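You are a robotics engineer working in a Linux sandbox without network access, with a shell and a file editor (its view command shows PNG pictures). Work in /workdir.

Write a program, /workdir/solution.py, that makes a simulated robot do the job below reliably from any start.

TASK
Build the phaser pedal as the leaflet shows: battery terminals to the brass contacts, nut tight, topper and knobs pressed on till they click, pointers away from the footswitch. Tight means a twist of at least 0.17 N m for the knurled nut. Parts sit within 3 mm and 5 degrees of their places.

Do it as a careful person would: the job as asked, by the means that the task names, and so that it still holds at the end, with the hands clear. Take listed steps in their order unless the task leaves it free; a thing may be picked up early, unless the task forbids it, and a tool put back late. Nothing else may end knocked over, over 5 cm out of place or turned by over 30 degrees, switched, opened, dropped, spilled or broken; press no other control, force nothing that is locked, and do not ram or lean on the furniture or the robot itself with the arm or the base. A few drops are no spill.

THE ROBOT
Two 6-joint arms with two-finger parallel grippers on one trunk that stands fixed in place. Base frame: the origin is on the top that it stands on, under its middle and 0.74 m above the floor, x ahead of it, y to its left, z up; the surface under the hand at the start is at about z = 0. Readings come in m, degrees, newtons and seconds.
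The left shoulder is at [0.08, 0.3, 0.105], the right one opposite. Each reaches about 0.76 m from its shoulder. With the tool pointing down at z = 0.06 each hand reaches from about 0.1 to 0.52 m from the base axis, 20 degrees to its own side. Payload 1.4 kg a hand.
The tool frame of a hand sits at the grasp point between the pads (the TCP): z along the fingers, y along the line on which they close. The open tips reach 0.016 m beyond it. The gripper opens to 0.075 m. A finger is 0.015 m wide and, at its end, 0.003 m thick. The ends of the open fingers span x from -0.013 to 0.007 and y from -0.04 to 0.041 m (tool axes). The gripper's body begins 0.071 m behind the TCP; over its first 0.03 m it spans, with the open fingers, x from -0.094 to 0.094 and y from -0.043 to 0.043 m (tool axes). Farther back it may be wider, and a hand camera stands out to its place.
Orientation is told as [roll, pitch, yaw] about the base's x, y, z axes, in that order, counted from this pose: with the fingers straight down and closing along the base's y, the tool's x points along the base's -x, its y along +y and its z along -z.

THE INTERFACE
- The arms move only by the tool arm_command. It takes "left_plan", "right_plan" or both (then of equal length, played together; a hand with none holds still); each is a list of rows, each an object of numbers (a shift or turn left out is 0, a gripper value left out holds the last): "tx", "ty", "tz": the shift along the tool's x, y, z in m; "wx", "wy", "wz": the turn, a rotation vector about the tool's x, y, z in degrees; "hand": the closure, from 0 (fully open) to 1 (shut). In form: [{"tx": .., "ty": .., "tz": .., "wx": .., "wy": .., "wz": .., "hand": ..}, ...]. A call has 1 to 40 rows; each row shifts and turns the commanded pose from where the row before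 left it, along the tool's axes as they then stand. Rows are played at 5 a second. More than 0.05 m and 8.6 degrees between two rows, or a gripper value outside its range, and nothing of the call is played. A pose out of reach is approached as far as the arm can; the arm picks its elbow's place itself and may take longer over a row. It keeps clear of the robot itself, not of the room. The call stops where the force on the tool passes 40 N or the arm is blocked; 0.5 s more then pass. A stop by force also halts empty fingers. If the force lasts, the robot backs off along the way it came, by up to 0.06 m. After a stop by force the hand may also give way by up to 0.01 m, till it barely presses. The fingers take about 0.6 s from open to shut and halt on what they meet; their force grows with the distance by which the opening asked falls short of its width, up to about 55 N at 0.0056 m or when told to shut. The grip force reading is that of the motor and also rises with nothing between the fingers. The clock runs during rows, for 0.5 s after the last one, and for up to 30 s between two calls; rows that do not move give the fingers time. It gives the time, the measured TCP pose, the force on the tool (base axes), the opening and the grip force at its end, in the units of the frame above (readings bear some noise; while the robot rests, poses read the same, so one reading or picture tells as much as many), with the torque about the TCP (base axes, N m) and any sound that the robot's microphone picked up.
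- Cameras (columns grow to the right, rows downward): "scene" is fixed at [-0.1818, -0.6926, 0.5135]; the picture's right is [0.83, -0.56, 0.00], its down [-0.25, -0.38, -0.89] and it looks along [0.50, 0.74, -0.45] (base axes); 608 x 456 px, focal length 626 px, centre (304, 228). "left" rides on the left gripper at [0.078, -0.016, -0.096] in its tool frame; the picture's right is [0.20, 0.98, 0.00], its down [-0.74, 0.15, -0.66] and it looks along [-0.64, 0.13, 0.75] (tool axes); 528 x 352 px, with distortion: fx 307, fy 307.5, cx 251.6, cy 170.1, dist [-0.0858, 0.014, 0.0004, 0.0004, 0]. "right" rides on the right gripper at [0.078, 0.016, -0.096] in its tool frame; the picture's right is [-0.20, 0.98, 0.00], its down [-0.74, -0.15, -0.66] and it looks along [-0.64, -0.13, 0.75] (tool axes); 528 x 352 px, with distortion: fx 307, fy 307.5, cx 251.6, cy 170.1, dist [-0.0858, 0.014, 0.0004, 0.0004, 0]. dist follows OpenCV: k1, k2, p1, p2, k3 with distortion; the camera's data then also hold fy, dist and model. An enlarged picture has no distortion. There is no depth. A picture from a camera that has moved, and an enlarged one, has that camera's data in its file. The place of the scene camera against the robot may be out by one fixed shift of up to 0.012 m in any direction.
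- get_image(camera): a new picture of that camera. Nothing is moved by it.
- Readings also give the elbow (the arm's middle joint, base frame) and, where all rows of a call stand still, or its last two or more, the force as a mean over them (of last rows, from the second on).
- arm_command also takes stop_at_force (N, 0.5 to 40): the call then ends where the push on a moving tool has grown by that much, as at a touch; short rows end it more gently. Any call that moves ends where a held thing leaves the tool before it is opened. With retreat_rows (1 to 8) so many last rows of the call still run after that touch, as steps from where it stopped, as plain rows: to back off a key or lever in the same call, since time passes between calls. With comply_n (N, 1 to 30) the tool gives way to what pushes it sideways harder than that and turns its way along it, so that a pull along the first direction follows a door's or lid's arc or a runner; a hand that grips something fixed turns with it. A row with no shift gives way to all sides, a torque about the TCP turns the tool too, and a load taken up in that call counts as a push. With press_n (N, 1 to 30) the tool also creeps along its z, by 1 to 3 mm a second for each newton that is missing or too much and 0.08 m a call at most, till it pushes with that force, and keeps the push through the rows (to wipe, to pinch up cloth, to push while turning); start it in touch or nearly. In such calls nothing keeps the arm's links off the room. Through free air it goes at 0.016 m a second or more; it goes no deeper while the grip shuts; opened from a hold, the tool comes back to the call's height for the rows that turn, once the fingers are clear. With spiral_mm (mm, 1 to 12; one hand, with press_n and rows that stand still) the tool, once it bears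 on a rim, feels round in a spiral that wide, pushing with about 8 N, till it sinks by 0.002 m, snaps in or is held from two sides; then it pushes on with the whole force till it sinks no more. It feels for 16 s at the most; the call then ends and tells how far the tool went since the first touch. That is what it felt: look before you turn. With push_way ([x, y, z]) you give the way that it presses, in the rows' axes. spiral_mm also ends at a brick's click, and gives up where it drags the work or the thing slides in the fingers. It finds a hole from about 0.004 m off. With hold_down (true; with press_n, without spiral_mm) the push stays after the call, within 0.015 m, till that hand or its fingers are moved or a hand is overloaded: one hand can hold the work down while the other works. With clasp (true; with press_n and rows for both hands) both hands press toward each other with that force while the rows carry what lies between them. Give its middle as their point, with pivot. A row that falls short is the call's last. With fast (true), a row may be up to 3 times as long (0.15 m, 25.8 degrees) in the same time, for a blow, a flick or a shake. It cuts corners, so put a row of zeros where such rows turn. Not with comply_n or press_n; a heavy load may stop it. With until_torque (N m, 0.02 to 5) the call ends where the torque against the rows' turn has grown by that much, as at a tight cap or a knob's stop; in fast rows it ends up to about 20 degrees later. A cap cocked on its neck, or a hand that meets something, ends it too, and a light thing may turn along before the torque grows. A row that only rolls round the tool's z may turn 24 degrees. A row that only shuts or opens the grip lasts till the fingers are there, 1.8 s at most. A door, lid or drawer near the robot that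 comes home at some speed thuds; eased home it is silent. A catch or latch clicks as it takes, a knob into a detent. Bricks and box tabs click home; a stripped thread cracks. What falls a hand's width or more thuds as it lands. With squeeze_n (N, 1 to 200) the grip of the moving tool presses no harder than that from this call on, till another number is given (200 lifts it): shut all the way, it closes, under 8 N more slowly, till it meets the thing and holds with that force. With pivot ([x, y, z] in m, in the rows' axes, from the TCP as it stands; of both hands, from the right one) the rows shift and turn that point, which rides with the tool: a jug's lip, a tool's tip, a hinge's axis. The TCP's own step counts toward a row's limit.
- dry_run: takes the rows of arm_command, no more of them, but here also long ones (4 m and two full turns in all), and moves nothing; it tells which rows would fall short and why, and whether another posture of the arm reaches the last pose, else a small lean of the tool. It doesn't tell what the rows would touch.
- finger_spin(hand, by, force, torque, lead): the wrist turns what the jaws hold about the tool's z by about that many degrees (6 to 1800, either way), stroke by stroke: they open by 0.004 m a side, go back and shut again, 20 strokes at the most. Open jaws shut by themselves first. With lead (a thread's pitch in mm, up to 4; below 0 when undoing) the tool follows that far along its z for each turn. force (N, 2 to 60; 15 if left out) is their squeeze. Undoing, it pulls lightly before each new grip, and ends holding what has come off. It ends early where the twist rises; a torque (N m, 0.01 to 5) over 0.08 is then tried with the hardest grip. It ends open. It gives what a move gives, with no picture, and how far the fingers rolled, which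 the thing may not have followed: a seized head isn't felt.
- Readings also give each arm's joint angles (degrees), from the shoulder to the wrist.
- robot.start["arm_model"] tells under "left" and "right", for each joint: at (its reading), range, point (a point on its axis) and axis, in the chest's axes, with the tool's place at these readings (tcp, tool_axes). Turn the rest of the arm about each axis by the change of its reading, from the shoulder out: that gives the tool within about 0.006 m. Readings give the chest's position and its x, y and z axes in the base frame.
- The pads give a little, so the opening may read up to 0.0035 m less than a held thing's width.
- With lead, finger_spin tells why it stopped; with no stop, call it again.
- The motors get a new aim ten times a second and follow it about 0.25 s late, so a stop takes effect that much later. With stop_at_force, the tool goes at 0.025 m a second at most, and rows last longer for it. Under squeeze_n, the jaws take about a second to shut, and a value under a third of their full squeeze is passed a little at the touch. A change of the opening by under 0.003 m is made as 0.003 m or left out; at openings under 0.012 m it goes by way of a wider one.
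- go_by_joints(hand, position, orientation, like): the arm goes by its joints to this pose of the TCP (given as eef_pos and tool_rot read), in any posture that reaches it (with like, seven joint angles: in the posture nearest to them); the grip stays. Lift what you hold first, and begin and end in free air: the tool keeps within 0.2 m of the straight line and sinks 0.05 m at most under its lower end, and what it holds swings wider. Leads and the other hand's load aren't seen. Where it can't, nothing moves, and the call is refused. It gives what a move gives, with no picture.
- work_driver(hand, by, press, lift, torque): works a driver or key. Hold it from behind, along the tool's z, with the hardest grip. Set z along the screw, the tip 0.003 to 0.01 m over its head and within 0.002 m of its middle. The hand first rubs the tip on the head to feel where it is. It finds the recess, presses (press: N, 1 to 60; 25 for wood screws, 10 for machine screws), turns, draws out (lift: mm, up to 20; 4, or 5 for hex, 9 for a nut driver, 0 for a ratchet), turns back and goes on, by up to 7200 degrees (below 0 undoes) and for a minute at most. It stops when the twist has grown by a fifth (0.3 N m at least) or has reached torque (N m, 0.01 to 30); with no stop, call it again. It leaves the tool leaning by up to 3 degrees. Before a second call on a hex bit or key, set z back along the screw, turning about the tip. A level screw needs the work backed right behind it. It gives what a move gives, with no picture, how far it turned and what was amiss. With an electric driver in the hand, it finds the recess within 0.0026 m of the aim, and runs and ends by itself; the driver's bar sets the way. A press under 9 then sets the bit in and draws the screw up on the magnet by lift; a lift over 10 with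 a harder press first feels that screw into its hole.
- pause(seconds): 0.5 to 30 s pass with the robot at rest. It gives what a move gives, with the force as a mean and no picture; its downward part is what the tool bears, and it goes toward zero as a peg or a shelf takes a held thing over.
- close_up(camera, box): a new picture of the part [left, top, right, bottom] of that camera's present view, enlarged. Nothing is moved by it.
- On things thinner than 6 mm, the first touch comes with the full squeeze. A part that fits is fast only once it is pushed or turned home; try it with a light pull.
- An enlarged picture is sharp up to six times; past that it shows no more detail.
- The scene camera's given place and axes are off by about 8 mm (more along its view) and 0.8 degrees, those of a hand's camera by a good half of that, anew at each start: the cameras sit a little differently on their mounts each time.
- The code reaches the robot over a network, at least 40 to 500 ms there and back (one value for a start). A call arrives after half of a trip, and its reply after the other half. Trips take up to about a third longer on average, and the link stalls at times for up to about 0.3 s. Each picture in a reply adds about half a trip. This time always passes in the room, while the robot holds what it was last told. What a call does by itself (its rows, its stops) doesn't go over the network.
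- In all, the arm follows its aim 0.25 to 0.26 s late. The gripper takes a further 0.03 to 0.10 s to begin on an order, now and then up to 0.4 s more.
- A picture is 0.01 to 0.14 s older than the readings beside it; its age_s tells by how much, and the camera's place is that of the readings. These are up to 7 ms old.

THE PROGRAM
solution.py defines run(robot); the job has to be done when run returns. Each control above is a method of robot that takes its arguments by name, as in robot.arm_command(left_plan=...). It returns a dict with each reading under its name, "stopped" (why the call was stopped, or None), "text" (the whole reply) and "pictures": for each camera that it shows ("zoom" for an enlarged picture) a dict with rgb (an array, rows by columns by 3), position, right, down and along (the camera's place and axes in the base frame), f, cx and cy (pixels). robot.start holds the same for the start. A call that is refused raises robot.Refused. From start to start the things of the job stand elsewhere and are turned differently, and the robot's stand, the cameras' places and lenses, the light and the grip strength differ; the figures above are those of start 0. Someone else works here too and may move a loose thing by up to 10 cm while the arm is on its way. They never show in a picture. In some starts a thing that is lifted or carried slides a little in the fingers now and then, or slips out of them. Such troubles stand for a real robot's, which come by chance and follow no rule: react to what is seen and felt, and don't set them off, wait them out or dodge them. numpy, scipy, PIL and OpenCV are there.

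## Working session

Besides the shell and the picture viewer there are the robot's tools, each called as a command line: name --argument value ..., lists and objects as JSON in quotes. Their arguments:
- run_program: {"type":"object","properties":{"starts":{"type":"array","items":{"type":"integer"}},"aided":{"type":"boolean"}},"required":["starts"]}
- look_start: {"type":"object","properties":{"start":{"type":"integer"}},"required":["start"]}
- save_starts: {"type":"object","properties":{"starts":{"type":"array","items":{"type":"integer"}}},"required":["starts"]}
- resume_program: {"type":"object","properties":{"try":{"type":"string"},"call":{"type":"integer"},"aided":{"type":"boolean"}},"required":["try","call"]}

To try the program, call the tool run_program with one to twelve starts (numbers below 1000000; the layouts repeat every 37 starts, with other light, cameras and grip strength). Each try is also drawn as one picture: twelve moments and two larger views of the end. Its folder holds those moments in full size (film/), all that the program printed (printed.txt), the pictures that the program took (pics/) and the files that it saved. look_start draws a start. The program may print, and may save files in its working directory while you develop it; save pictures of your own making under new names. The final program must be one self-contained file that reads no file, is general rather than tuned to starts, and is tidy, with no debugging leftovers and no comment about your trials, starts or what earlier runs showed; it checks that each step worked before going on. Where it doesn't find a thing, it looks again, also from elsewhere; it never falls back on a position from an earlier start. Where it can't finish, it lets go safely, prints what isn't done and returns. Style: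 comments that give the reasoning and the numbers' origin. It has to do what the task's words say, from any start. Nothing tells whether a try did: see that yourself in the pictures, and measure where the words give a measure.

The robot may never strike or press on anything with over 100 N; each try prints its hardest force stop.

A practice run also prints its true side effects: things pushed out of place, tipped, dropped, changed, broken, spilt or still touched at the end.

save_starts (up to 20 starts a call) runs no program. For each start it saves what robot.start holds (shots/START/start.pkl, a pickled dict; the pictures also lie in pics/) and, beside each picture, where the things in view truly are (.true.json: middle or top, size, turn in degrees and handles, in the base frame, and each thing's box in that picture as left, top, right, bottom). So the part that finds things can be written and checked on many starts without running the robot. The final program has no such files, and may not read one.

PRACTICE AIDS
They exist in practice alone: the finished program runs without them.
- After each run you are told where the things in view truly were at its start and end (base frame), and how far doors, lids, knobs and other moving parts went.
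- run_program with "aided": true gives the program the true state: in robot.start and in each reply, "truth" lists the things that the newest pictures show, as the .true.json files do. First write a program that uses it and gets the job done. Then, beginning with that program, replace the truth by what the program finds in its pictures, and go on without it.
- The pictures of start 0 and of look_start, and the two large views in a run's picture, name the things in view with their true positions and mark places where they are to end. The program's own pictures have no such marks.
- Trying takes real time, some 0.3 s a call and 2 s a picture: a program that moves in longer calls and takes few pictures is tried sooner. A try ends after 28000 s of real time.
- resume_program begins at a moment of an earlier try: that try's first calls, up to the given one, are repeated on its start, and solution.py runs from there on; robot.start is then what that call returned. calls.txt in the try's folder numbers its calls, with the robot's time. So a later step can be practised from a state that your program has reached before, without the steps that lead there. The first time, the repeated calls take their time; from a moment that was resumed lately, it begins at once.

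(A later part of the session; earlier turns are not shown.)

```bash
cd /workdir && sed -n 980,1480p solution.py | cut -c1-125 | head -c 29500
```

```text
        for spread in spreads:
            outline = self.outline()
            if len(outline.points) < 8:
                self.match = self.length = 0.0
                return self
            scale = outline.depth / picture.f       # millimetres a pixel
            spread = np.maximum(spread, 0.15 / scale)
            outline.find_edges(picture, int(np.ceil(2.5 * spread.max())))
            # An edge is good to a third of a pixel and a tenth of a millimetre, and errs alike along 5 mm.
            worth = np.minimum(4 * scale / 5, 1) / (0.35 ** 2 + (0.1 / scale) ** 2)
            for _ in range(4):
                miss, weight = outline.match(picture.project(self.camera, apply(self.at, outline.points))[0], spread)
                rates = np.einsum("nk,nkj->nj", outline.normals,
                                  pixel_rates(picture, self.camera, self.at, outline.points))
                self.sureness = rates.T @ (rates * (weight * worth)[:, None])
                pull = rates.T @ (weight * worth * miss) + firmness @ gap(self.expected, self.at)
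                self.at = nudge(self.at, np.linalg.solve(self.sureness + firmness, pull))
        self.match = weight.sum() / outline.weights.sum()       # the share of the outline that lies on edges
        self.length, self.whole = outline.length(picture), outline.whole
        return self


class Thing(Frame):
    """A part of the kit. It rides on nothing, on a hand or on the pedal's base."""

    def __init__(self, belief, name, kind, arm=None, on=None, seat=None):
        super().__init__(belief, None, np.eye(4), np.ones(6))
        self.name, self.kind, self.arm = name, kind, arm
        self.on, self.seat = on, seat       # the part that takes it, and its pose there
        self.found = self.fast = self.done = False      # fast: clicked on or on its thread, not to be lifted again
        self.fallen = False                 # whether it may lie any way up
        self.home = self.last = None        # where it was first seen, and where it was when it was lost
        self.awkward = []                   # the poses from which it could not be fitted, though it stood upright

    def goal(self):
        return self.on.pose() @ self.seat

    def corners(self):
        return apply(self.pose(), self.kind.shape.corners())

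    def miss(self):
        """The step from its seat to where it is, in the axes of the part that takes it."""
        return gap(inv(self.on.pose()) @ self.pose(), self.seat)

    def lose(self, fallen=False):
        self.hand_to(None, np.ones(6))
        self.found, self.fallen, self.last = False, self.fallen or fallen, self.pose()

    def mover(self):
        """What moves when it is pushed: the shell, once it is on, takes the whole pedal along."""
        return self.parent if self.done and self.kind is SHELL else self

    def play(self):
        """How far that may have moved unseen: shoved over the table, slid along the fingers, or settled in its seat.
        A fitted part neither rises nor leans; else the base plate's edge could pass for the shell's."""
        if self.parent is None:
            return np.array([5, 5, 0, 0, 0, 4])
        if self.done:
            return np.array([1, 1, 0.3, 0.5, 0.5, 1.5] if self.mover() is self else [2.5, 2.5, 0, 0, 0, 4])
        return np.array([1.2, 0.4, 4, 1.5, 4, 1.5] if isinstance(self.parent, Arm) else [1.5, 1.5, 2.5, 4, 4, 4])

    def stand(self, at, spread, turn_spread):
        """Starts afresh, upright at about this place and heading: on its tray, or perhaps on the table."""
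        height, height_spread = self.kind.stands
        self.put(None, pose((*at[:2, 3], height), yaw_of(at)), [spread, spread, height_spread, 0.15, 0.15, turn_spread])


CUBE = np.array(list(product(np.linspace(-1, 1, 5), repeat=3)))


def likeness(logs, colour):
    """From 0 to 1, how like a colour these are. The spreads cover colour casts, and shadows in brightness."""
    values = np.stack([logs[..., 0] - logs[..., 1], logs[..., 2] - logs[..., 1], logs[..., 1]], -1)
    off = (values[..., None, :] - np.reshape(colour, (-1, 3))) / (0.13, 0.17, 0.45)
    return np.exp(-0.5 * (off ** 2).sum(-1).min(-1)).astype(np.float32)


class Eyes:
    """Finds things in the hand cameras' pictures and keeps the belief up to date with them."""

    GOOD_MATCH = 0.58       # a right fit has 0.7 to 0.85 of its outline on edges, a wrong one 0.2 to 0.5

    def __init__(self, belief, arms, things):
        self.belief, self.arms, self.things = belief, arms, things

    def others(self, thing):
        return [other for other in self.things if other.found and other is not thing]

    def far_end(self):
        """How far ahead the table is free. The leaflet stands about 180 mm beyond the base and 100 beyond the parts."""
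        return max([thing.home[0, 3] + (55 if thing.on else 160) for thing in self.things if thing.home is not None],
                   default=480)

    def screens(self, thing):
        """All that may hide a thing. The fingers are taken a little larger, as their shape is known less well."""
        return [(gripper_shape(arm.span()), arm.pose(), 0.8) for arm in self.arms] + \
               [(other.kind.shape, other.pose(), 0.15) for other in self.others(thing)]

    def learn(self, frame, camera, sighting, trust=1.0):
        """Hands a fit to the belief. A distance that is told from a size is no better than that size: 0.1 mm."""
        ray = sighting.at[:3, 3] - sighting.camera[:3, 3]
        flaws = np.diag([0.03, 0.03, 0.03, 0.1, 0.1, 0.1]) ** 2
        flaws[:3, :3] += np.outer(ray, ray) * (0.001 + 0.1 / np.ptp(sighting.shape.corners(), axis=0).max()) ** 2
        firmness = np.linalg.inv(sighting.doubt)
        soften = trust * np.linalg.inv(np.eye(6) + sighting.sureness @ flaws)
        pull = (sighting.sureness + firmness) @ gap(sighting.at, sighting.expected)
        sureness = soften @ sighting.sureness
        seen = inv(sighting.camera) @ nudge(sighting.expected, np.linalg.solve(sureness + firmness, soften @ pull))
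        self.belief.learn(frame.rates_from(camera), sureness, lambda: gap(camera.pose() @ seen, frame.pose()))

    def see_fingers(self, arm, picture):
        """The empty fingers show how the camera sits on its hand."""
        sighting = Sighting(picture, gripper_shape(arm.opening), arm.pose(), arm.doubt_from(arm.camera), [])
        if sighting.lock().fit().match > self.GOOD_MATCH:
            self.learn(arm, arm.camera, sighting, trust=0.1)

    def sight(self, picture, thing, moved=(0,) * 6):
        """Fits a thing where it is believed to be, give or take what it may have moved.
        None where too little of that place is in view."""
        rates = thing.rates()[:, thing.mover().slot] * moved
        doubt = thing.doubt_from(picture.camera) + rates @ rates.T
        sighting = Sighting(picture, thing.kind.shape, thing.pose(), doubt, self.screens(thing))
        outline = sighting.outline()
        # A small piece will do to follow a thing, but could lock on to something else from farther off.
        vague = np.sqrt(np.trace(doubt[:3, :3])) > 5
        if outline.length(picture) < max(30, (0.4 if vague else 0.08) * outline.whole):
            return None
        if vague:
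            sighting.lock()
        return sighting.lock().fit()

    def see(self, picture, thing):
        """Whether the picture shows a thing about where it is believed to be; None where it cannot tell."""
        sighting = self.sight(picture, thing)
        if sighting is None:
            return None
        # Some edges still match when a thing has been shoved or has slid, so a middling fit has to stand a contest.
        # Not so with a part in the other hand, of which the fingers may leave only a strip in view.
        if sighting.merit() < 0.72 and (thing.parent not in self.arms or thing.parent is picture.camera.parent):
            rival = self.sight(picture, thing, thing.play())
            if rival and rival.merit() > max(sighting.merit() + 0.09, self.GOOD_MATCH + 0.04):
                thing.mover().loosen(thing.play())
                sighting = rival
        if thing.kind.pointer and thing.parent not in self.arms and tilt_of(thing.pose()) < 20:
            sighting = self.follow_pointer(picture, thing, sighting)
        good = bool(sighting.match > self.GOOD_MATCH and sighting.surprise() < 60)
        if good:
            self.learn(thing, picture.camera, sighting)
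            if thing.parent is None and thing.last is None:
                thing.home = thing.pose()       # at first sight, the arm's own errors were not yet known
        return good

    def follow_pointer(self, picture, knob, sighting):
        """A knob that has been nudged round looks the same but for its pointer. Returns the better of two fits."""
        turn, before, play = self.pointer_turn(knob.kind, sighting), knob.local, (0, 0, 0, 0, 0, 8)
        if turn is None or abs(yaw_of(turn)) < 3:
            return sighting
        knob.local = before @ turn
        rival = self.sight(picture, knob, play)
        # The pointer makes up a tenth of the outline; a finger's shadow may pass for it, but has not its edges.
        if rival and rival.match > sighting.match + 0.03:
            knob.loosen(play)
            return rival
        knob.local = before
        return sighting

    def look(self, arm, *things, round_about=None):
        """Takes a picture, enlarged on some points or else on the first thing, and follows the things in it."""
        if round_about is None:
            round_about = things[0].corners()
        margin = 6 + 2 * np.sqrt(np.trace(things[0].doubt_from(arm.camera)[:3, :3]))
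        picture = arm.picture(arm.box_round(round_about, margin))
        return [self.see(picture, thing) for thing in things]

    def colour_map(self, picture, thing):
        """For every other pixel: where a thing would be that shows there, how like its colour the pixel is,
        and how many such pixels make a millimetre. What is out of reach or behind a hand does not count."""
        kind, camera = thing.kind, picture.camera.pose()
        pixels = np.stack(np.meshgrid(*[np.arange(0, n, 2) for n in picture.size]), -1)
        rays = np.dstack([(pixels - picture.centre) / picture.f, np.ones(pixels.shape[:2])]) @ camera[:3, :3].T
        depth = (kind.stands[0] + kind.mark[2] - camera[2, 3]) / np.minimum(rays[..., 2], -1e-3)
        places = camera[:3, 3] + rays * depth[..., None]
        free = (places[..., 0] > 80) & (places[..., 0] < 480) & (np.abs(places[..., 1]) < 430)
        for shape, at, _ in self.screens(thing)[:len(self.arms)]:
            free[free] = ~shape.hides(apply(inv(at), camera[:3, 3]), apply(inv(at), places[free]), 1.0)
        scale = picture.f / np.median(depth[free]) / 2 if free.any() else 1.0
        return places, likeness(picture.log[::2, ::2], kind.colour) * free, scale

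    def spots(self, thing, places, like, wide):
        """The places, likeliest first, of patches of a thing's colour that are about so many pixels wide."""
        score = cv2.GaussianBlur(like, (0, 0), wide / 4) - 0.7 * cv2.GaussianBlur(like, (0, 0), wide)
        # Round things are quick to try, and a cream knob on its pale tray stands out little.
        for _ in range(6 if thing.kind.period else 25):
            spot = np.unravel_index(score.argmax(), score.shape)
            if score[spot] < 0.07:
                return
            cv2.circle(score, spot[::-1], int(wide), 0, -1)
            if all(norm(other.pose()[:2, 3] - places[spot][:2]) > 12 for other in self.others(thing)):
                yield places[spot]

    @staticmethod
    def colours(sighting, at, points):
        """The picture's logarithms at these points of a thing that lies at this pose."""
        return sample(sighting.picture.log, sighting.picture.project(sighting.camera, apply(at, points))[0])

    def pointer_turn(self, kind, sighting):
        """By how much a knob's pointer is turned from its fitted pose; None where no such pointer shows."""
        points = np.stack([ring(0, 0, 17.2, radius, 120) for radius in (2.5, 3.5, 4.5, 5.5)])
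        light = self.colours(sighting, sighting.at, points)[..., 1].mean(0)
        contrast = kind.pointer * (light - np.median(light))
        if contrast.max() < 0.2 or contrast.max() < -1.5 * contrast.min():
            return None
        weights = np.maximum(contrast - contrast.max() / 2, 0)
        return pose(yaw=np.degrees(np.angle(weights @ np.exp(2j * np.pi * np.arange(120) / 120))))

    def dark_turn(self, kind, sighting):
        """The half turn of a box-like part that puts its dark places where the picture has them; None where the
        faces in view leave that open. Each is set against a place 10 mm along its face, in the same light."""
        corners, eye = kind.shape.corners(), sighting.camera[:3, 3]
        middle, size = corners.mean(0), np.ptp(corners, axis=0)
        points = np.vstack([kind.dark, kind.dark - 10 * np.sign(kind.dark) * (size == size.max())])
        turns = [pose(middle) @ np.diag([x, y, x * y, 1]) @ pose(-middle) for x in (1, -1) for y in (1, -1)]
        scores = []
        for turn in turns:
            at = sighting.at @ turn
            places = apply(at, points)
            shown = sighting.picture.inside(sighting.picture.project(sighting.camera, places)[0])
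            # A face that is seen at a glancing angle tells nothing.
            shown &= ~kind.shape.hides(apply(inv(at), eye), apply(inv(at), places + 3 * unit(eye - places)), 0.5)
            for shape, other, _ in sighting.screens:
                shown &= ~shape.hides(apply(inv(other), eye), apply(inv(other), places), 2.0)
            dark, plain = np.median(self.colours(sighting, at, points[:, None] + CUBE * 1.5)[..., 0], 1).reshape(2, -1)
            scores.append(np.where(dark < plain - 0.3, 1, -1)[shown.reshape(2, -1).all(0)].sum())
        return turns[np.argmax(scores)] if max(scores) > max(sorted(scores)[-2], -1) else None

    def identify(self, kind, sighting, share):
        """Whether a fitted thing has its colour over some share, and its marks; these turn the fit the right way."""
        patch = self.colours(sighting, sighting.at, kind.mark + CUBE * kind.patch / 3)
        like = likeness(patch, kind.colour)
        turn = np.eye(4)
        if kind.dark:
            turn = self.dark_turn(kind, sighting)
        elif kind.pointer and sighting.at[:3, 2] @ unit(sighting.camera[:3, 3] - sighting.at[:3, 3]) > 0.3:
            turn = self.pointer_turn(kind, sighting)
        if turn is None or np.quantile(like, 1 - share) < 0.25:
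            return False
        if not np.allclose(turn, np.eye(4)):
            sighting.at = sighting.expected = sighting.at @ turn
            sighting.fit()
        return True

    def guesses(self, picture, thing):
        """Fits of a thing, standing upright and turned any way, at the spots of its colour; the best first."""
        kind, screens, fits = thing.kind, self.screens(thing), []
        places, like, scale = self.colour_map(picture, thing)
        for place in self.spots(thing, places, like, kind.patch * scale):
            tries = []
            for turn in np.arange(0, kind.period, 12) if kind.period else [0]:
                at = pose(place, turn) @ pose(-np.array(kind.mark))
                thing.stand(at, kind.patch / 3, 4)
                doubt = thing.doubt_from(picture.camera)
                tries.append(Sighting(picture, kind.shape, thing.pose(), doubt, screens).lock(most=9))
            # A part that is nearly alike when turned gives several peaks; each of them gets a fit.
            rough = np.array([sighting.rough for sighting in tries])
            fits += [tries[k] for k in np.nonzero(rough >= np.maximum(np.roll(rough, 1), np.roll(rough, -1)))[0]]
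        good = []
        for sighting in sorted(fits, key=lambda s: -s.rough)[:7 if kind.period else 12]:
            sighting.lock().fit()
            known = self.identify(kind, sighting, 0.15)
            if (known and sighting.match > self.GOOD_MATCH and sighting.length > 0.7 * sighting.whole
                    and tilt_of(sighting.at) < 20):
                good.append(sighting)
        return sorted(good, key=lambda s: -s.match - s.rough)

    def search(self, arm, picture, thing):
        """Looks for a thing anywhere in a picture. What seems to be it is made sure of in an enlargement."""
        thing.found, tried = False, []
        if thing.fallen:
            return self.search_fallen(arm, picture, thing)
        for guess in self.guesses(picture, thing):
            if len(tried) > 1 or any(norm(guess.at[:2, 3] - place) < 15 for place in tried):
                continue
            tried.append(guess.at[:2, 3])
            near = arm.picture(arm.box_round(apply(guess.at, thing.kind.shape.corners()), 12))
            for best in self.guesses(near, thing)[:1]:
                if best.match > self.GOOD_MATCH + 0.05 and best.rough > 0.25:
                    best.at = best.at @ pose(yaw=wrap(yaw_of(best.at), thing.kind.period or 360) - yaw_of(best.at))
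                    thing.stand(best.at, 50, 10)
                    best.expected, best.doubt = thing.pose(), thing.doubt_from(arm.camera)
                    self.learn(thing, arm.camera, best.fit((1.5, 1.0)))
                    thing.found = True
                    thing.home = thing.pose() if thing.home is None else thing.home
                    return True
        return False

    def floors(self, eye, ray):
        """The heights of what a thing seen along this ray may lie on: table, tray or base plate, or the shell's top."""
        heights = [5.0]
        for other in self.things:
            if other.found and other.kind is SHELL:
                top = other.pose()[2, 3] + SHELL_HEIGHT
                x, y, _ = apply(inv(other.pose()), eye + ray * (top + 8 - eye[2]) / ray[2])
                heights += [top] * bool(abs(x) < 80 and abs(y) < 37)
        return heights

    def fallen_guesses(self, picture, thing, place):
        """Fits of a thing that lies any way up on the line of sight to a place; the best first."""
        kind, screens, eye = thing.kind, self.screens(thing), picture.camera.pose()[:3, 3]
        points, ray = np.vstack(kind.shape.solids), place - eye
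        tries = []
        for floor, tilt, spin, turn in product(self.floors(eye, ray), kind.tilts, range(0, 360, 45), range(0, 360, 15)):
            # It may lean any way on something, but it lies on one of its four sides. Many ways look alike.
            if ((spin % 90 and tilt > 30) or (spin and (tilt % 180 == 0 or kind.period < 360))
                    or (turn and tilt % 180 == 0 and not kind.period)):
                continue
            at = pose(yaw=turn, pitch=tilt) @ pose(yaw=spin) @ pose(-np.array(kind.mark))
            at[:3, 3] += eye + ray * (floor - apply(at, points)[:, 2].min() - eye[2]) / ray[2]
            doubt = np.diag(np.square([kind.patch / 3, kind.patch / 3, 3 + kind.patch / 8, 8, 8, 6]))
            tries.append(Sighting(picture, kind.shape, at, doubt, screens).lock(most=3))
        good = []
        # Seen edge-on, a part has a short outline, which matches by chance more easily.
        for sighting in sorted(tries, key=lambda s: -s.rough * s.length ** 0.5)[:25]:
            sighting.expected = sighting.at
            sighting.lock().fit((4.0, 2.5, 1.5, 1.0))
            # A fit that has wandered off the line of sight, or into the shell, has caught on some other edge.
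            middle = apply(sighting.at, kind.shape.corners()).mean(0)
            astray = norm(np.cross(middle - eye, unit(ray))) > kind.patch
            astray |= any(shape.shades(at, [middle], 3, 1) for shape, at, _ in screens if shape is SHELL.shape)
            known = not astray and tilt_of(sighting.at) < max(kind.tilts) + 25 and self.identify(kind, sighting, 0.06)
            if known and sighting.match > self.GOOD_MATCH + 0.08 and sighting.length > 0.5 * sighting.whole:
                good.append(sighting)
        # The two ends of a round part on its side look nearly alike; the way it was last left tips the scale.
        lay = np.zeros(2) if thing.last is None else thing.last[:2, 2]
        return sorted(good, key=lambda s: (0.5 - s.match - 0.04 * lay @ s.at[:2, 2]) * s.length)

    def blobs(self, picture, thing, reach):
        """The middles of the patches of a thing's colour, whatever their shape.
        The nearest to where it fell and the plainest take turns."""
        places, like, scale = self.colour_map(picture, thing)
        blobs, wide = [], min(thing.kind.patch, 20) * scale
        like[places[..., 0] > self.far_end()] = 0
        if not thing.kind.period:
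            # Table and trays have nearly the cream knob's colour, but no edges that run every way (0.01 to 0.04 here).
            busy = cv2.cornerMinEigenVal(picture.log[::2, ::2, 1].copy(), int(1.3 * wide) | 1)
            like *= busy / (busy + 0.005)
        for place in self.spots(thing, places, like, wide):
            for _ in range(4):
                weights = like ** 2 * (np.linalg.norm(places - place, axis=2) < 1.2 * reach)
                place = np.tensordot(weights, places, 2) / (weights.sum() + 1e-9)
            if all(norm(place - other) > reach / 2 for other in blobs):
                blobs.append(place)
        if thing.last is None:
            return blobs
        # What falls on a tray bounces a few centimetres, and someone may move it by ten.
        ways = [norm(place[:2] - thing.last[:2, 3]) for place in blobs]
        near = [k for k in np.argsort(ways) if ways[k] < 250]
        return [blobs[k] for k in dict.fromkeys(np.ravel([near, sorted(near)], "F"))]

    def search_fallen(self, arm, picture, thing):
        """Looks closely at the likeliest patches for a thing that may lie any way up."""
        reach = np.ptp(thing.kind.shape.corners(), axis=0).max() / 2
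        for place in self.blobs(picture, thing, reach)[:3 if thing.kind.period else 6]:
            near = arm.picture(arm.box_round(place[None], reach + 18))
            for best in self.fallen_guesses(near, thing, place)[:1]:
                thing.put(None, best.at, [50, 50, 10, 10, 10, 10])
                best.expected, best.doubt = thing.pose(), thing.doubt_from(arm.camera)
                self.learn(thing, arm.camera, best.fit((1.5, 1.0)))
                thing.found = True
                return True
        return False


# ---------------------------------------------------------------------------------------------
# The job.
# ---------------------------------------------------------------------------------------------

CROSSING = 88.0     # the finished pedal is 73 mm tall, and after a long move a hand may hang 10 mm low
TRAY = 6.0          # the height of the trays' floors
ASIDE = 330.0       # how far from the table's middle a hand waits while the other searches: just beyond its shoulder
HANDS_APART = 220.0     # the grippers' bodies stand out by 94 mm each, and neither is quite where it is read
UP = np.array([0.0, 0.0, 1.0])
CAMERA_BOX = rect(60, 100, -35, 35, -90)    # the front of a hand's camera, in the tool's axes
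WRIST = (-44, 0, -166)                      # where the last two joints' axes meet, from the arm's model
BRACKET = bracket_shape()
LEANS = range(-35, 36, 5)                   # leaning any more, the gripper's body comes too near the table


class Missing(Exception):
    """A thing was not found from any viewpoint, so that another try is of no use."""


@dataclass
class Grip:
    arm: Arm
    tool: np.ndarray        # the tool's pose in the part's axes
    width: float            # of the part between the pads
    spare: float            # by how much the fingers are wider as they come down round it

    def opening(self):
        return min(self.width + self.spare, WIDEST)


class Job:
    def __init__(self, robot):
        belief = Belief()
        left, right = self.arms = [Arm(robot, belief, side) for side in ("left", "right")]
        base = self.base = Thing(belief, "base", BASE)
        board = self.board = Thing(belief, "circuit board", BOARD, left, base, pose((BOARD_X, 0, STANDOFF_TOP)))
        self.shell = Thing(belief, "shell", SHELL, right, base, pose((0, 0, PLATE)))
        self.nut = Thing(belief, "nut", NUT, right, base, pose((FOOTSWITCH_X, 0, PLATE + SHELL_HEIGHT)))
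        knobs = [Thing(belief, name, kind, right, board, pose((x - BOARD_X, y, KNOB_FOOT - STANDOFF_TOP)))
                 for name, kind, (x, y) in zip(("black knob", "red knob", "cream knob"),
                                               (BLACK_KNOB, RED_KNOB, CREAM_KNOB), POTS)]
        # In the leaflet's order. Each part is fitted by the arm on whose side its tray stands.
        self.parts = [Thing(belief, "first jack", JACK, left, base, pose((*JACK_SEATS[0], PLATE))),
                      Thing(belief, "second jack", JACK, left, base, pose((*JACK_SEATS[1], PLATE), 180)),
                      Thing(belief, "battery", BATTERY, left, base, pose((*BATTERY_SEAT, PLATE))),
                      board, self.shell, self.nut,
                      Thing(belief, "topper", TOPPER, right, base, pose((FOOTSWITCH_X, 0, TOPPER_FOOT))), *knobs]
        self.eyes = Eyes(belief, self.arms, [base] + self.parts)
        self.turned = 0.0       # how far the nut has been turned down
        self.posts = {}         # for each arm, the place that it was to watch and the pose from which it did
        self.failed = []        # tool poses of picks that went wrong, as on a tray's rim, which has no model

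    def other(self, arm):
        return self.arms[arm is self.arms[0]]

    # -- Getting about ------------------------------------------------------------------------

    @staticmethod
    def aloft(arm, tool):
        """The pose over this one at which hand and load clear everything.
        Where the reach needs it, the hand leans outward, straightens up or turns a little."""
        low = [[0, 0, TIP]] if arm.load is None else apply(arm.load.local, arm.load.kind.shape.corners())
        outward = tool[:3, 3] - arm.points[0]
        axis = np.cross(outward, UP) / norm(outward[:2])
        straighten = gap(hand_pose(tool[:3, 3], yaw_of(tool)), tool)
        for turn, share, lean in product((0, 5, -5), (0, 0.3, 0.6, 1), range(0, 45, 3)):
            high = nudge(nudge(tool, share * straighten), np.r_[0, 0, 0, lean * axis + turn * UP])
            high = lifted(high, max(0, CROSSING - apply(high, low)[:, 2].min()))
            if arm.reaches(high, lifted(high, 10)):
                return high
        raise Trouble(f"the {arm.side} hand cannot reach over {tool[:2, 3].round()}")

    def gets_to(self, arm, *tools):
        """Whether the arm can pass through these poses, if need be by way of the open space over its tray.
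        Close to the shoulder, it would swing the camera into itself by rolling its wrist."""
        return (all(arm.sign * tool[1, 3] > HANDS_APART - ASIDE for tool in tools)
                and (arm.clears(*tools) or arm.clears(self.viewpoints(arm)[2], *tools)))

    def travel(self, arm, tool, opening=None):
        """Goes straight up, then across to the pose over this one."""
        path, over_here = [self.aloft(arm, tool)], self.aloft(arm, arm.pose())
        rise = [over_here] * int(arm.pose()[2, 3] < over_here[2, 3] - 8)
        if not arm.clears(*rise, *path) and self.gets_to(arm, *path):
            path.insert(0, self.viewpoints(arm)[2])
        if rise and opening is not None:
            arm.go(rise.pop())      # the fingers move only once they are clear
        arm.go(*rise, *path, opening=opening)

    def leaving_order(self):
        """The hand that has come farther across is in the other's way, so it leaves first."""
        return sorted(self.arms, key=lambda arm: arm.sign * arm.pose()[1, 3])

    def withdraw(self):
        for arm in self.leaving_order():
            self.travel(arm, hand_pose((230, arm.sign * ASIDE, 150)))

    @staticmethod
    def post_for(arm, target):
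        """A pose aside, from which the camera sees a place just past the tips of the open fingers.
        From 430 mm it sees a quarter of a millimetre, and leaves the working hand 50 mm or more of room."""
        eye = arm.told_mount[:3, 3]
        ray = unit((TIP + 8) * UP - eye)
        for distance, pitch, swing, roll in product((430, 380, 340), (-28, -20), (12, 0, 24, -12),
                                                    (0, 20, -20, 35, -35)):
            tool = hand_pose((0, 0, 0), arm.swing_to(target) + swing * arm.sign, pitch)
            tool = tool @ nudge(np.eye(4), np.r_[0, 0, 0, roll * ray])
            tool[:3, 3] = target - apply(tool, eye + distance * ray)
            # It keeps away from its own shoulder and from the mast between the shoulders.
            # With the wrist right over the shoulder, the least error in its place would swing the whole arm.
            if (norm(tool[:2, 3] - arm.points[0, :2]) > 110 and norm(tool[:2, 3]) > 140
                    and norm((apply(tool, WRIST) - arm.points[0])[:2]) > 50 and arm.reaches(tool, lifted(tool, 10))):
                return tool
        return hand_pose((170, arm.sign * ASIDE, 150))      # out of the way, at least

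    def stand_by(self, arm):
        """The idle hand watches the pedal from another side. It keeps its post, where its errors are known by now."""
        target = self.base.pose()[:3, 3] + 40 * UP
        if arm not in self.posts or norm(tar
```

```bash
cd /workdir && n=$(grep -n "def stand_by" solution.py | cut -d: -f1); sed -n "$n,1760p" solution.py
```

```text
    def stand_by(self, arm):
        """The idle hand watches the pedal from another side. It keeps its post, where its errors are known by now."""
        target = self.base.pose()[:3, 3] + 40 * UP
        if arm not in self.posts or norm(target - self.posts[arm][0]) > 15:
            self.posts[arm] = target, self.post_for(arm, target)
        post = self.posts[arm][1]
        if norm(gap(post, arm.pose())) > 30 or arm.opening < WIDEST - 5:
            if not self.gets_to(arm, post):
                self.withdraw()     # the working hand has come too far across
            self.travel(arm, post, WIDEST)

    # -- Finding things -----------------------------------------------------------------------

    @staticmethod
    def viewpoints(arm):
        """Over the arm's own tray first, then over the middle of the table, then round about."""
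        s = arm.sign
        return [hand_pose(place, yaw, -3) for place, yaw in (
            ((180, s * 215, 155), 0), ((200, s * 60 - 30, 145), -s * 50), ((240, s * 200, 145), s * 5),
            ((190, s * 290, 150), -s * 25), ((190, s * 130, 145), s * 25), ((200, s * 10, 135), -s * 10),
            ((290, s * 120, 140), -s * 35), ((170, s * 340, 150), s * 10), ((300, s * 300, 140), -s * 15),
            ((300, s * 200, 145), -s * 100))]

    def look_round(self, arm, wanted):
        """Takes a wide picture, checks the loose things in it and searches it for the wanted ones."""
        picture = arm.picture()
        if arm.load is None:
            self.eyes.see_fingers(arm, picture)
        for thing in self.eyes.things:
            if thing.found and thing.parent is None and self.eyes.see(picture, thing) is False:
                if thing is not self.base and self.eyes.look(arm, thing)[0] is False:
                    thing.lose()
        missing = [thing for thing in wanted if not (thing.found or self.search(arm, picture, thing))]
        # A small pale part may be lost in the wide view; it is sought again in an enlargement round its neighbours.
        small = [thing for thing in missing if thing.kind.patch < 20 and thing.arm is arm]
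        places = np.array([thing.pose()[:3, 3] for thing in self.loose(arm) if thing.found])
        if small and len(places) and picture.inside(picture.project(arm.camera.pose(), places)[0]).all():
            picture = arm.picture(arm.box_round(places, 45))
            for thing in small:
                self.search(arm, picture, thing)

    def search(self, arm, picture, thing):
        """As Eyes.search, but the base is sought as the pedal now looks, with all that has been fitted to it."""
        fitted = [part for part in self.parts if part.parent is thing]
        if not fitted:
            return self.eyes.search(arm, picture, thing)
        shape = Shape().add(BASE.shape, np.eye(4))
        for part in fitted:
            shape.add(part.kind.shape, part.local)
            part.found = False
        thing.kind = replace(BASE, shape=shape)
        if self.shell in fitted:
            thing.kind = replace(thing.kind, colour=SHELL.colour, patch=SHELL.patch, mark=SHELL.mark + PLATE * UP)
        try:
            return self.eyes.search(arm, picture, thing)
        finally:
            thing.kind = BASE
            for part in fitted:
                part.found = True

    def survey(self):
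        """Each hand looks over its tray, then at the base, which ties the two arms' errors together."""
        for arm in self.arms:
            # The leaflet and other things stand close ahead of the hands, so they draw straight back first.
            arm.go(hand_pose((330, arm.sign * 290, 130)), self.viewpoints(arm)[0])
            self.look_round(arm, self.loose(arm))
            arm.go(self.viewpoints(arm)[1])
            self.look_round(arm, [self.base] + self.loose(arm))
            if arm is self.arms[0]:
                arm.go(self.viewpoints(arm)[2])
                self.look_round(arm, [self.base] + self.loose(arm))
        # The jacks are alike. One has to be turned half round, which folds the arm too far close to its shoulder.
        first, second = jacks = self.parts[:2]
        ways = [norm(jack.pose()[:3, 3] - jack.arm.points[0]) for jack in jacks]
        if first.found and second.found and ways[1] < ways[0]:
            first.seat, second.seat = second.seat, first.seat

    def loose(self, arm):
        """The parts that an arm has still to fetch; the large ones first, as they may hide the small."""
        return sorted((part for part in self.parts if part.arm is arm and part.parent is None),
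                      key=lambda part: -part.kind.patch)

    def find(self, thing, arm):
        """Searches for a thing round where it was last, then from one viewpoint after another."""
        for seeker in (arm, self.other(arm)):
            if not thing.fallen and self.search(seeker, seeker.picture(), thing):
                return
        for seeker in (arm, self.other(arm)):
            self.withdraw()
            for count, view in enumerate(self.views_of(seeker, thing) + self.viewpoints(seeker)):
                self.travel(seeker, view, WIDEST if seeker.load is None else None)
                self.look_round(seeker, [thing])
                if thing.found:
                    return
                # A part that a few views do not show standing may have been knocked over.
                thing.fallen = thing.fallen or (count > 2 and thing is not self.base)
        raise Missing(f"the {thing.name} is nowhere to be seen")

    def views_of(self, arm, thing):
        """Tool poses from which the camera looks down on where a thing was, from three sides."""
        if thing.last is None:
            return []
        place = thing.last[:2, 3]
        views = [hand_pose((*place, 125), arm.swing_to(place) + swing, -8) @ pose((30, 0, 0)) for swing in (0, 70, -70)]
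        return [view for view in views if self.gets_to(arm, lifted(view, 10), view)]

    def watch(self, thing):
        """Both cameras look at a part and at the pedal round its seat. Returns the step from the seat to the part."""
        pedal = [part for part in (self.shell, self.board) if part.done] + [self.base]
        points = np.vstack([thing.corners(), apply(thing.goal(), np.vstack([rect(-35, 35, -30, 30, 0),
                                                                            thing.kind.shape.corners()]))])
        # The board hides most of the base from its own hand's camera, which would take one edge for another
        # if the other camera had not narrowed things down first.
        first = self.other(thing.arm) if thing is self.board else thing.arm
        seen = [self.eyes.look(arm, *pedal, thing, round_about=points) for arm in (first, self.other(first))]
        if not any(any(each[:-1]) for each in seen):
            self.base.lose()
            raise Trouble("the pedal is no longer where it was")
        if not any(each[-1] for each in seen):
            if thing.arm.load is not thing:
                thing.lose(fallen=True)
            raise Trouble(f"the {thing.name} is not where it should be")
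        return thing.miss()

    # -- Picking up ---------------------------------------------------------------------------

    def lands_on_others(self, thing, shape, at, margin):
        """Whether a shape that comes straight down to this pose meets a corner of any part but this one."""
        return any(shape.shades(at, apply(other.pose(), np.vstack(other.kind.shape.solids)), margin, -1)
                   for other in self.eyes.others(thing))

    def room_for(self, thing, tool, opening, margin):
        """Whether the open hand can come straight down to this pose without meeting another part."""
        hand = gripper_shape(opening)
        levels = np.vstack([np.linspace(solid[:4], solid[4:], 5) for solid in hand.solids])
        points = apply(tool, np.linspace(levels, np.roll(levels, 1, 1), 4, endpoint=False).reshape(-1, 3))
        # The leaflet leans back by 35 degrees.
        reach = np.vstack([points, apply(tool, CAMERA_BOX)]) @ (1, 0, -0.7)
        others = self.eyes.others(thing)
        return not (reach.max() > self.eyes.far_end()
                    or any(other.kind.shape.shades(other.pose(), points, margin, 1) for other in others)
                    or any(self.lands_on_others(thing, shape, tool, margin) for shape in (hand, BRACKET)))

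    def has_failed(self, tool):
        """Whether a pick went wrong along the same line (to 12 mm and 25 degrees) and at a lean within 40 degrees."""
        steps = [pose((0, 0, -TIP)) @ inv(failed) @ tool @ pose((0, 0, TIP)) for failed in self.failed]
        return any(norm(step[:3, 3]) < 12 and abs(step[1, 1]) > 0.9 and tilt_of(step) < 40 for step in steps)

    def can_take(self, thing, grip, at):
        """Whether the hand reaches a part at this pose, with a margin to its neighbours like that to the part."""
        tool = at @ grip.tool
        return (not self.has_failed(tool) and grip.arm.reaches(tool, lifted(tool, 35))
                and self.room_for(thing, tool, grip.opening(), grip.spare / 4))

    def grip_for(self, thing):
        """The plainest grip that can take a part where it is and bring it to its seat; None where there is none."""
        kind, arm = thing.kind, thing.arm
        at, goal = thing.pose(), lifted(thing.goal(), kind.rest)
        # Fingertips that reach below a part need the room that only the rails of its tray give.
        holds = [(hold, width) for hold, width in kind.holds if hold[2] > 0 or not thing.fallen]
        ways = product(range(len(holds)), kind.turns, (0,) if kind is NUT else range(-10, 31, 5), (14, 10, 7, 5))
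        ways = sorted(ways, key=lambda way: 10 * way[0] + 0.1 * abs(way[1]) + abs(way[2]) + 150 / way[3])
        for rank, turn, lean, spare in ways:
            hold, width = holds[rank]
            # A leaning finger's corner comes lower than its middle, by up to 7.6 mm times the sine.
            tips = hold + 7.6 * abs(np.sin(np.radians(lean))) * UP + np.clip(lean, 0, 10) * np.array(kind.dodge)
            grip = Grip(arm, hand_pose(tips, turn, -lean) @ pose((0, 0, -TIP)), width, spare)
            take, leave = at @ grip.tool, goal @ grip.tool
            # Between the knobs the fingers need room to open. Where shifting a part has not helped, they may brush.
            opening, margin = (width + 8, spare / 7 - 0.5) if kind.snaps else (width, 0)
            # The reach above the seat is for the look before the part goes in, and for the arm's sag.
            if (tilt_of(at) < 30 and arm.reaches(leave, lifted(leave, kind.entry + 22))
                    and self.can_take(thing, grip, at)
                    and self.room_for(thing, leave, opening, margin - min(len(thing.awkward), 3))
                    and self.gets_to(arm, lifted(take, 35), take, lifted(take, -3))):
                return grip
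        return None

    def come_down(self, thing, grip):
        """Comes down round a part in stages and looks each time. Returns the step that is left to the grip's pose."""
        arm = grip.arm
        for _ in range(8):
            if self.eyes.look(arm, thing)[0] is False:
                thing.lose()
                raise Trouble(f"the {thing.name} is no longer where it was")
            tool = thing.pose() @ grip.tool
            miss, across = gap(tool, arm.pose())[:3], tool[:3, 1]
            # The tray may keep the fingertips from going as low as they would.
            if arm.push > arm.TOUCH or (norm(miss[:2]) < 1.5 and (abs(miss[2]) < 1 or (miss[2] > -6 and arm.push > 3))):
                break
            # The fingers pass the part's top only once they are in line, and along its sides even where it leans.
            above = thing.corners()[:, 2].max() - apply(tool, (0, 0, TIP))[2] + 8
            if -miss[2] < above - 8 or (-miss[2] < above + 8 and abs(across @ miss) < max(grip.spare / 2 - 1.5, 1.2)):
                above = 0
            way = UP - across * across[2]
            arm.go(nudge(tool, np.r_[above * way / way[2], 0, 0, 0]), pace=15)
        return miss

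    def fetch(self, thing, grip):
        """Goes over a part, makes sure that it and its neighbours are still there, and picks it up."""
        arm = grip.arm
        self.travel(arm, thing.pose() @ grip.tool, grip.opening())
        self.look_round(arm, self.loose(arm))
        if not (thing.found and self.can_take(thing, grip, thing.pose())):
            raise Trouble(f"the {thing.name} or its neighbour is no longer where it was")
        if norm(gap(self.aloft(arm, thing.pose() @ grip.tool), arm.pose())) > 15:
            self.travel(arm, thing.pose() @ grip.tool)
        self.failed.append(thing.pose() @ grip.tool)        # till it has worked
        miss = self.come_down(thing, grip)
        if miss[2] > -6:
            arm.stay(opening=0, squeeze_n=thing.kind.squeeze)
        if not -4.5 < arm.opening - grip.width < 3:
            arm.stay(opening=grip.opening())
            arm.go(self.aloft(arm, arm.pose()))
            thing.lose(fallen=True)
            raise Trouble(f"the fingers did not get hold of the {thing.name}")
        self.failed.pop()
        # The jaws shove it to their middle and turn it square to them.
        thing.hand_to(arm, [0.4, 0.4 + abs(arm.pose()[:3, 1] @ miss), 0.3, 1.0, 1.0, 1.5])
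        arm.load, arm.load_width = thing, grip.width
        self.eyes.look(arm, thing)

    # -- Shifting a part that cannot be fitted from where or how it lies ----------------------

    def clear_places(self, thing):
        """Places on a part's tray, between those at which parts were first seen; the most open first."""
        homes = [part.home[:2, 3] for part in self.parts if part.arm is thing.arm and part.home is not None]
        others = [other.pose() for other in self.eyes.others(thing)]
        # The rails on which the board stood remain in its tray.
        others += [self.board.home] * (self.board.home is not None) + thing.awkward
        places = [(a + b) / 2 for a, b in combinations_with_replacement(homes, 2)]
        return sorted(places, key=lambda place: -min(norm(place - at[:2, 3]) for at in others))[:6]

    @staticmethod
    def landing(kind, tool, lean):
        """What is left to put right when a hand that holds a part so lets go at this lean: 100 for each quarter turn
        by which the part comes to lie off upright, and the degrees through which it has to topple."""
        length, _, height = np.ptp(apply(pose(yaw=-yaw_of(tool)), np.vstack(kind.shape.solids)), axis=0)
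        tipping = np.degrees(np.arctan2(length, height))        # rolled any further, it falls on its side
        roll = tilt_of(hand_pose((0, 0, 0), 0, lean) @ inv(tool))
        quarters = int(roll + 10 > tipping) + int(roll + 10 > 180 - tipping)       # 10 degrees are for safety
        return 100 * quarters + abs(roll - 90 * quarters)

    def set_downs(self, thing, grip, lean):
        """Poses in which a hand that leans so can bring a part down on its tray, the best first."""
        points, middle = np.vstack(thing.kind.shape.solids), thing.kind.shape.corners().mean(0)
        upright, poses = self.landing(thing.kind, grip.tool, lean) < 100, []
        for (rank, place), turn in product(enumerate(self.clear_places(thing)), range(0, 360, 15)):
            at = hand_pose((0, 0, 0), turn, lean) @ inv(grip.tool)
            at[:3, 3] += np.r_[place - apply(at, middle)[:2], TRAY - apply(at, points)[:, 2].min()]
            # Upright, it is to be turned as in its seat. Otherwise the pinch is to point at the shoulder,
            # for then the wrist can lean either way about it.
            if upright:
                off = wrap(turn - yaw_of(grip.tool) - yaw_of(thing.goal()), thing.kind.period or 15)
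            else:
                off = wrap(turn - 90 - grip.arm.swing_to(place), 180)
            poses.append((abs(off) + 10 * rank, at))
        return [at for _, at in sorted(poses, key=lambda each: each[0])]

    def can_leave(self, thing, grip, at):
        """Whether hand and part can come down to this pose of the part, with no other part beneath."""
        tool = at @ grip.tool
        return (tilt_of(tool @ DOWN) < LEANS[-1] + 3 and not self.lands_on_others(thing, thing.kind.shape, at, 4.0)
                and self.can_take(thing, grip, at) and self.gets_to(grip.arm, tool))

    def pinch_grips(self, thing, tool, width):
        """The grips of either hand that can take a part with the fingertips at this pose in it, or a little past."""
        at = thing.pose()
        floor = apply(at, np.vstack(thing.kind.shape.solids))[:, 2].min()
        past = min(5, apply(at @ tool, rect(-3.4, 7.6, 0, 0, 0))[:, 2].min() - floor - 1)
        grips = [Grip(arm, tool @ pose((0, 0, past - TIP)), width, spare)
                 for arm, spare in product((thing.arm, self.other(thing.arm)), (14, 7))]
        return [grip for grip in grips if self.can_take(thing, grip, at)
                and self.gets_to(grip.arm, lifted(at @ grip.tool, 35), at @ grip.tool)]

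    def shift_for(self, thing):
        """The grip with which to shift a part. Leaning 35 degrees one way and then the other, a hand rolls it by 70;
        it topples the rest of the way by itself. So a part that is upside down is first laid on its side."""
        at, ways = thing.pose(), []
        for (heading, middle, width), flip, turn in product(thing.kind.pinches, (0, 180), range(-180, 180, 5)):
            tool = hand_pose(middle, heading + flip, turn)
            take_lean, askew = tilt_of(at @ tool @ DOWN), abs((at @ tool)[2, 1])
            for lean in LEANS if take_lean < LEANS[-1] + 3 else ():
                left = self.landing(thing.kind, tool, lean)
                if 90 * (left // 100) < tilt_of(at) + 30:
                    ways.append((left + 0.7 * max(take_lean, abs(lean)) + 100 * askew, tool, width, lean))
        grips = {}
        for _, tool, width, lean in sorted(ways, key=lambda way: way[0]):
            if id(tool) not in grips:
                grips[id(tool)] = self.pinch_grips(thing, tool, width)
            for grip in grips[id(tool)]:
                if any(self.can_leave(thing, grip, leave) for leave in self.set_downs(thing, grip, lean)):
                    return grip
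        # A fresh look may show it otherwise, and what went wrong once may work then.
        thing.lose()
```

```bash
cd /workdir && sed -n "1761,2040p" solution.py
```

```text
        self.failed.clear()
        raise Trouble(f"no hand can take the {thing.name} as it lies")

    def shift(self, thing):
        if tilt_of(thing.pose()) < 10:
            thing.awkward.append(thing.pose())
        self.withdraw()
        grip = self.shift_for(thing)
        self.fetch(thing, grip)
        self.set_down(grip.arm)

    def leave_for(self, thing, grip):
        """The pose in which to leave a part that is held so: on its tray, and as near upright as it gets."""
        leans = sorted(LEANS, key=lambda lean: self.landing(thing.kind, grip.tool, lean) + 0.7 * abs(lean))
        ways = [at for lean in leans for at in self.set_downs(thing, grip, lean)]
        # The place where it was first seen is the best, unless a part has had to be shifted from there.
        fresh = all(norm(gap(at, thing.home)) > 25 for at in thing.awkward + [thing.pose()])
        ways.insert(0 if fresh else len(ways), thing.home)
        for at in ways:
            if self.can_leave(thing, grip, at):
                return at
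        raise Trouble(f"there is no place to set the {thing.name} down")

    def set_down(self, arm):
        """Touches the held part down with a light push and lets go. It will be looked for afresh."""
        thing = arm.load
        at = self.leave_for(thing, Grip(arm, inv(thing.local), arm.load_width, 7))
        tool = at @ inv(thing.local)
        self.travel(arm, tool)
        self.eyes.look(arm, thing)
        # It may have slid in the fingers on the way.
        points = np.vstack(thing.kind.shape.solids)
        tool = lifted(tool, apply(at, points)[:, 2].min() - apply(tool @ thing.local, points)[:, 2].min())
        arm.go(lifted(tool, 10), pace=15)
        arm.press(tool, 3, pace=2.5)
        self.let_go(arm, None)
        thing.lose(fallen=True)
        arm.go(self.aloft(arm, arm.pose()))

    # -- Fitting ------------------------------------------------------------------------------

    @staticmethod
    def holding(thing, height, aside=(0, 0)):
        """The tool pose that holds a part this high over its seat, and so far aside."""
        return lifted(thing.on.pose() @ pose((*aside, 0)) @ thing.seat, height) @ inv(thing.local)

    def line_up(self, thing, aside):
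        """Brings a held part to just over its seat, correcting on the way down so that no joint has to reverse."""
        arm, entry = thing.arm, thing.kind.entry
        for height in (13, 6, 4, 3.5, 3.5, None):
            miss = self.watch(thing)
            # The chamfers of pockets, pins and shafts lead in what is off by a millimetre.
            if height is None or (miss[2] < entry + 7 and norm(miss[:2] - aside) < 0.9):
                return
            arm.go(self.holding(thing, entry + height, aside), pace=15)

    def unsettle(self, thing):
        """After a push, the pedal and the part in the fingers may have given; board and shell have some play, too."""
        for each in (self.base, self.board, self.shell):
            if each is self.base or each.done:
                each.loosen([0.4, 0.4, 0, 0, 0, 0.3])
        thing.loosen([0.3, 0.3, 0.4, 0.7, 0.7, 0.7])

    def start_afresh(self):
        """Where a part looks in line but will not go in, wrong fits may have misled the belief: a pedal that has been
        shoved along its length still matches in part. So it is sought anew, with the arms' errors put in some doubt."""
        for part in (self.board, self.shell):
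            if part.done:
                part.put(self.base, part.seat, [0.4, 0.4, 0.2, 0.2, 0.2, 0.4])
        for arm in self.arms:
            arm.belief.fade(arm.offset_slot, 1, np.full(6, 0.25))
            arm.camera.loosen([1, 1, 1, 0.1, 0.1, 0.1])
        self.base.lose()

    def insert(self, thing):
        """Lowers a held part into its seat with a light push. Where it lands on a rim it is lifted and aimed anew."""
        arm, kind = thing.arm, thing.kind
        self.travel(arm, self.holding(thing, kind.entry + 12))
        aside, caught = np.zeros(2), []
        for _ in range(6):
            self.line_up(thing, aside)
            # In stages of 7 mm, so that a part that is caught meets 3 N more at most.
            stages = int(np.ceil((kind.entry - kind.rest) / 7))
            for height in np.linspace(kind.entry, kind.rest, stages + 1)[1:]:
                arm.run(arm.route([self.holding(thing, height, aside)], 2.5))
                if thing.miss()[2] > height + 4:
                    break
            else:
                arm.press(self.holding(thing, kind.rest, aside), 6)
            self.unsettle(thing)
            miss = self.watch(thing)
            # The fingertips may land on a pocket's wall first; a part that is level drops the rest of the way.
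            if miss[2] < kind.rest + (3.0 if kind.rest == 0 and norm(miss[3:5]) < 3 else 1.5):
                return
            # The pictures may be out by half a millimetre or more: the aim moves off where it seemed in line but stuck.
            caught.append(miss[:2])
            aside = max([np.zeros(2), *ring(0, 0, 0, 0.8, 8)[:, :2]],
                        key=lambda aim: min(1.5, *np.linalg.norm(caught - aim, axis=1)) - norm(aim) / 2)
            arm.go(self.holding(thing, kind.entry + 10, aside), pace=10)
        self.set_down(arm)
        self.start_afresh()
        raise Trouble(f"the {thing.name} will not go into its seat")

    def snap(self, thing):
        """Presses harder step by step till the part clicks."""
        arm = thing.arm
        arm.heard.clear()
        for force in (12, 16, 19, 22, 25):
            arm.press(self.holding(thing, thing.miss()[2]), force)
            if any("snap" in sound or "click" in sound for sound in arm.heard):
                return self.unsettle(thing)
        raise Trouble(f"the {thing.name} did not click")

    def true_up(self, knob):
        """Takes a knob that has clicked on askew, and turns it with its pot till the pointer is right."""
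        arm, grip = knob.arm, self.grip_for(knob)
        if grip is None:
            raise Trouble(f"there is no room to turn the {knob.name}")
        self.travel(arm, knob.pose() @ grip.tool, grip.opening())
        self.come_down(knob, grip)
        try:
            arm.stay(opening=0, squeeze_n=knob.kind.squeeze)
            turn = pose(yaw=-knob.miss()[5])
            arm.press(knob.pose() @ turn @ inv(knob.pose()) @ arm.pose(), 5, pace=3)
            knob.put(self.base, knob.local @ turn, [0.3, 0.3, 0.3, 0.5, 0.5, 3])
        finally:
            arm.relax(grip.width + 8)

    def over_nut(self, heading):
        """The fingertips just above the nut's foot, and so far above the shell that they cannot drag on it."""
        height = max(self.nut.miss()[2] + 1, 5)
        return hand_pose(self.nut.goal()[:3, 3] + (height + TIP) * UP, heading)

    def tighten(self):
        """Turns the nut down, stroke by stroke, till the wrist feels about twice the twist that is asked for."""
        nut, arm = self.nut, self.nut.arm
        if abs(arm.opening - 40) > 3:
            arm.relax(40)
        if norm(gap(self.over_nut(0), arm.pose())[:3]) > 15:
            self.travel(arm, self.over_nut(0), 40)
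            self.watch(nut)
            arm.go(lifted(self.over_nut(0), 20), pace=15)
        for _ in range(18):     # 6.4 mm of thread of 1 mm pitch take 11 strokes of 210 degrees
            # The wrist rolls 118 degrees either way from the heading of the arm itself.
            middle, heading = arm.swing_to(nut.pose()[:3, 3]), yaw_of(arm.pose())
            swing = [turn for turn in range(-115, 116, 5) if arm.reaches(self.over_nut(middle + turn))]
            if len(swing) < 12:
                raise Trouble("the hand has no room to turn the nut")
            start, sweep = middle + swing[-2], swing[-2] - swing[1]
            arm.roll(self.over_nut(heading), wrap(heading - middle) - swing[-2], 20)
            self.base.loosen([1, 1, 0, 0, 0, 1])
            lift = self.watch(nut)[2]
            if norm(gap(arm.pose(), self.over_nut(start))[:3]) > 2.5:
                arm.go(self.over_nut(start), pace=10)
            arm.stay(opening=0, squeeze_n=200)
            if abs(arm.opening - NUT_WIDTH) > 4:
                raise Trouble("the fingers did not close on the nut")
            turned, twists = self.stroke(self.over_nut(start), sweep, lift)
            nut.put(self.base, pose(nut.seat[:3, 3] + (lift - turned / 360) * UP, yaw_of(nut.local) - turned),
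                    [0.3, 0.3, 0.3, 0.5, 0.5, 4])
            arm.relax(40)
            if len(twists) > 1 and np.mean(twists[-2:]) > 0.27:
                return
        raise Trouble("the nut does not get tight")

    def stroke(self, begin, sweep, lift):
        """Turns the gripped nut clockwise. Returns how far, and the twists that were read once it began to bind."""
        arm, turned, twists = self.nut.arm, 0.0, []
        # It runs free for six turns, till it is seen on the shell. What surely is free is done in one go.
        free = min(sweep, 5.5 * 360 - self.turned, 360 * (lift - 0.4))
        if free > 30:
            arm.roll(begin, free, 20, 5)
            turned = free
        # The twist rises by 0.02 N m a degree at most. A push of 16 N keeps the pedal from turning along below 0.5 N m.
        while turned < sweep - 5 and len(twists) < 5 and not (len(twists) > 1 and twists[-1] > 0.36):
            step = min(sweep - turned, 20 if arm.twist < 0.12 else 6)
            arm.press(begin @ pose(yaw=turned + step), 16, pace=6)
            turned += step
            if arm.twist > 0.2:
                twists.append(arm.twist)
        self.turned += turned
        return turned, twists

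    def let_go(self, arm, parent):
        """Eases the push and opens the fingers a little."""
        thing, arm.load = arm.load, None
        thing.hand_to(parent, [0.5, 0.5, 1, 1.5, 1.5, 1.5])
        arm.relax(40 if thing is self.nut else min(arm.load_width + 8, WIDEST))

    @staticmethod
    def seated(thing):
        """The task allows 3 mm and 5 degrees. Nut and topper may be turned any way; a pointer is read to a degree."""
        miss = thing.miss()
        turn = tilt_of(inv(thing.goal()) @ thing.pose()) if thing.kind in (NUT, TOPPER) else norm(miss[3:])
        return norm(miss[:2]) < 2.5 and abs(miss[2]) < 1.5 and turn < (3.5 if thing.kind.pointer else 4)

    def fit(self, thing):
        """Takes a part from wherever it has got to into its seat, and checks it there with the hand lifted off."""
        arm, kind = thing.arm, thing.kind
        for each in (self.base, thing):
            if not each.found:
                self.find(each, self.other(arm) if arm.load else arm)
        thing.fast = thing.fast and norm(thing.miss()[:2]) < 5
        if thing.parent is None and (thing.fast or (self.seated(thing) and not kind.snaps and kind is not NUT)):
            thing.hand_to(self.base, np.zeros(6))       # it has fallen into its seat, or was only lost from view
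        elif not thing.fast:
            self.stand_by(self.other(arm))
            if arm.load is None:
                grip = self.grip_for(thing)
                if grip is None:
                    return self.shift(thing)
                self.fetch(thing, grip)
            self.insert(thing)
            if kind.snaps:
                self.snap(thing)
            thing.fast = kind.snaps or kind is NUT
            self.let_go(arm, self.base)
        elif kind.pointer and abs(thing.miss()[5]) > 2:
            self.true_up(thing)
        self.stand_by(self.other(arm))
        if kind is NUT:
            self.tighten()
        arm.go(self.aloft(arm, arm.pose()))
        self.base.loosen([1, 1, 0, 0, 0, 1])
        self.watch(thing)
        if not self.seated(thing):
            self.watch(thing)       # where the two cameras have disagreed, a second look settles it
        if not self.seated(thing):
            raise Trouble(f"the {thing.name} is not in its seat")
        thing.done = True

    def give_up(self, arm):
        """Sets a held part down, and lifts the hand clear."""
        if arm.load is not None:
            self.set_down(arm)
        elif arm.opening < 30:
            arm.relax(30)
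        self.travel(arm, self.viewpoints(arm)[0])

    def persist(self, part):
        """Tries again and again to get a part into its seat, each time from what is then to be seen."""
        for _ in range(20):
            try:
                # A part that is still held gets a fresh grip, unless it was the pedal that had moved.
                for arm in self.arms:
                    if arm.load is not None and self.base.found:
                        self.give_up(arm)
                if not part.done:
                    self.fit(part)
            except Trouble as trouble:
                print(f"Trying again: {trouble}.")

    def build(self):
        self.survey()
        for part in self.parts:
            self.persist(part)
            if not (part.done or part.fast):
                return
        # The fingers may have brushed the knobs beside the one that they were fitting, so all are checked once more.
        for knob in self.parts[-3:]:
            knob.done = False
            knob.loosen([0, 0, 0, 0, 0, 3])
            self.persist(knob)


def run(robot):
    job = Job(robot)
    try:
        job.build()
    except Exception as trouble:        # whatever has gone wrong, the hands are still to let go and draw back
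        print(f"Stopped: {trouble}.")
    for arm in job.leaving_order():
        try:
            job.give_up(arm)
        except Trouble as trouble:
            print(f"The {arm.side} hand could not be cleared: {trouble}.")
    left = [part.name for part in job.parts if not part.done]
    print("Not done: " + ", ".join(left) + "." if left else "The pedal is built.")
```

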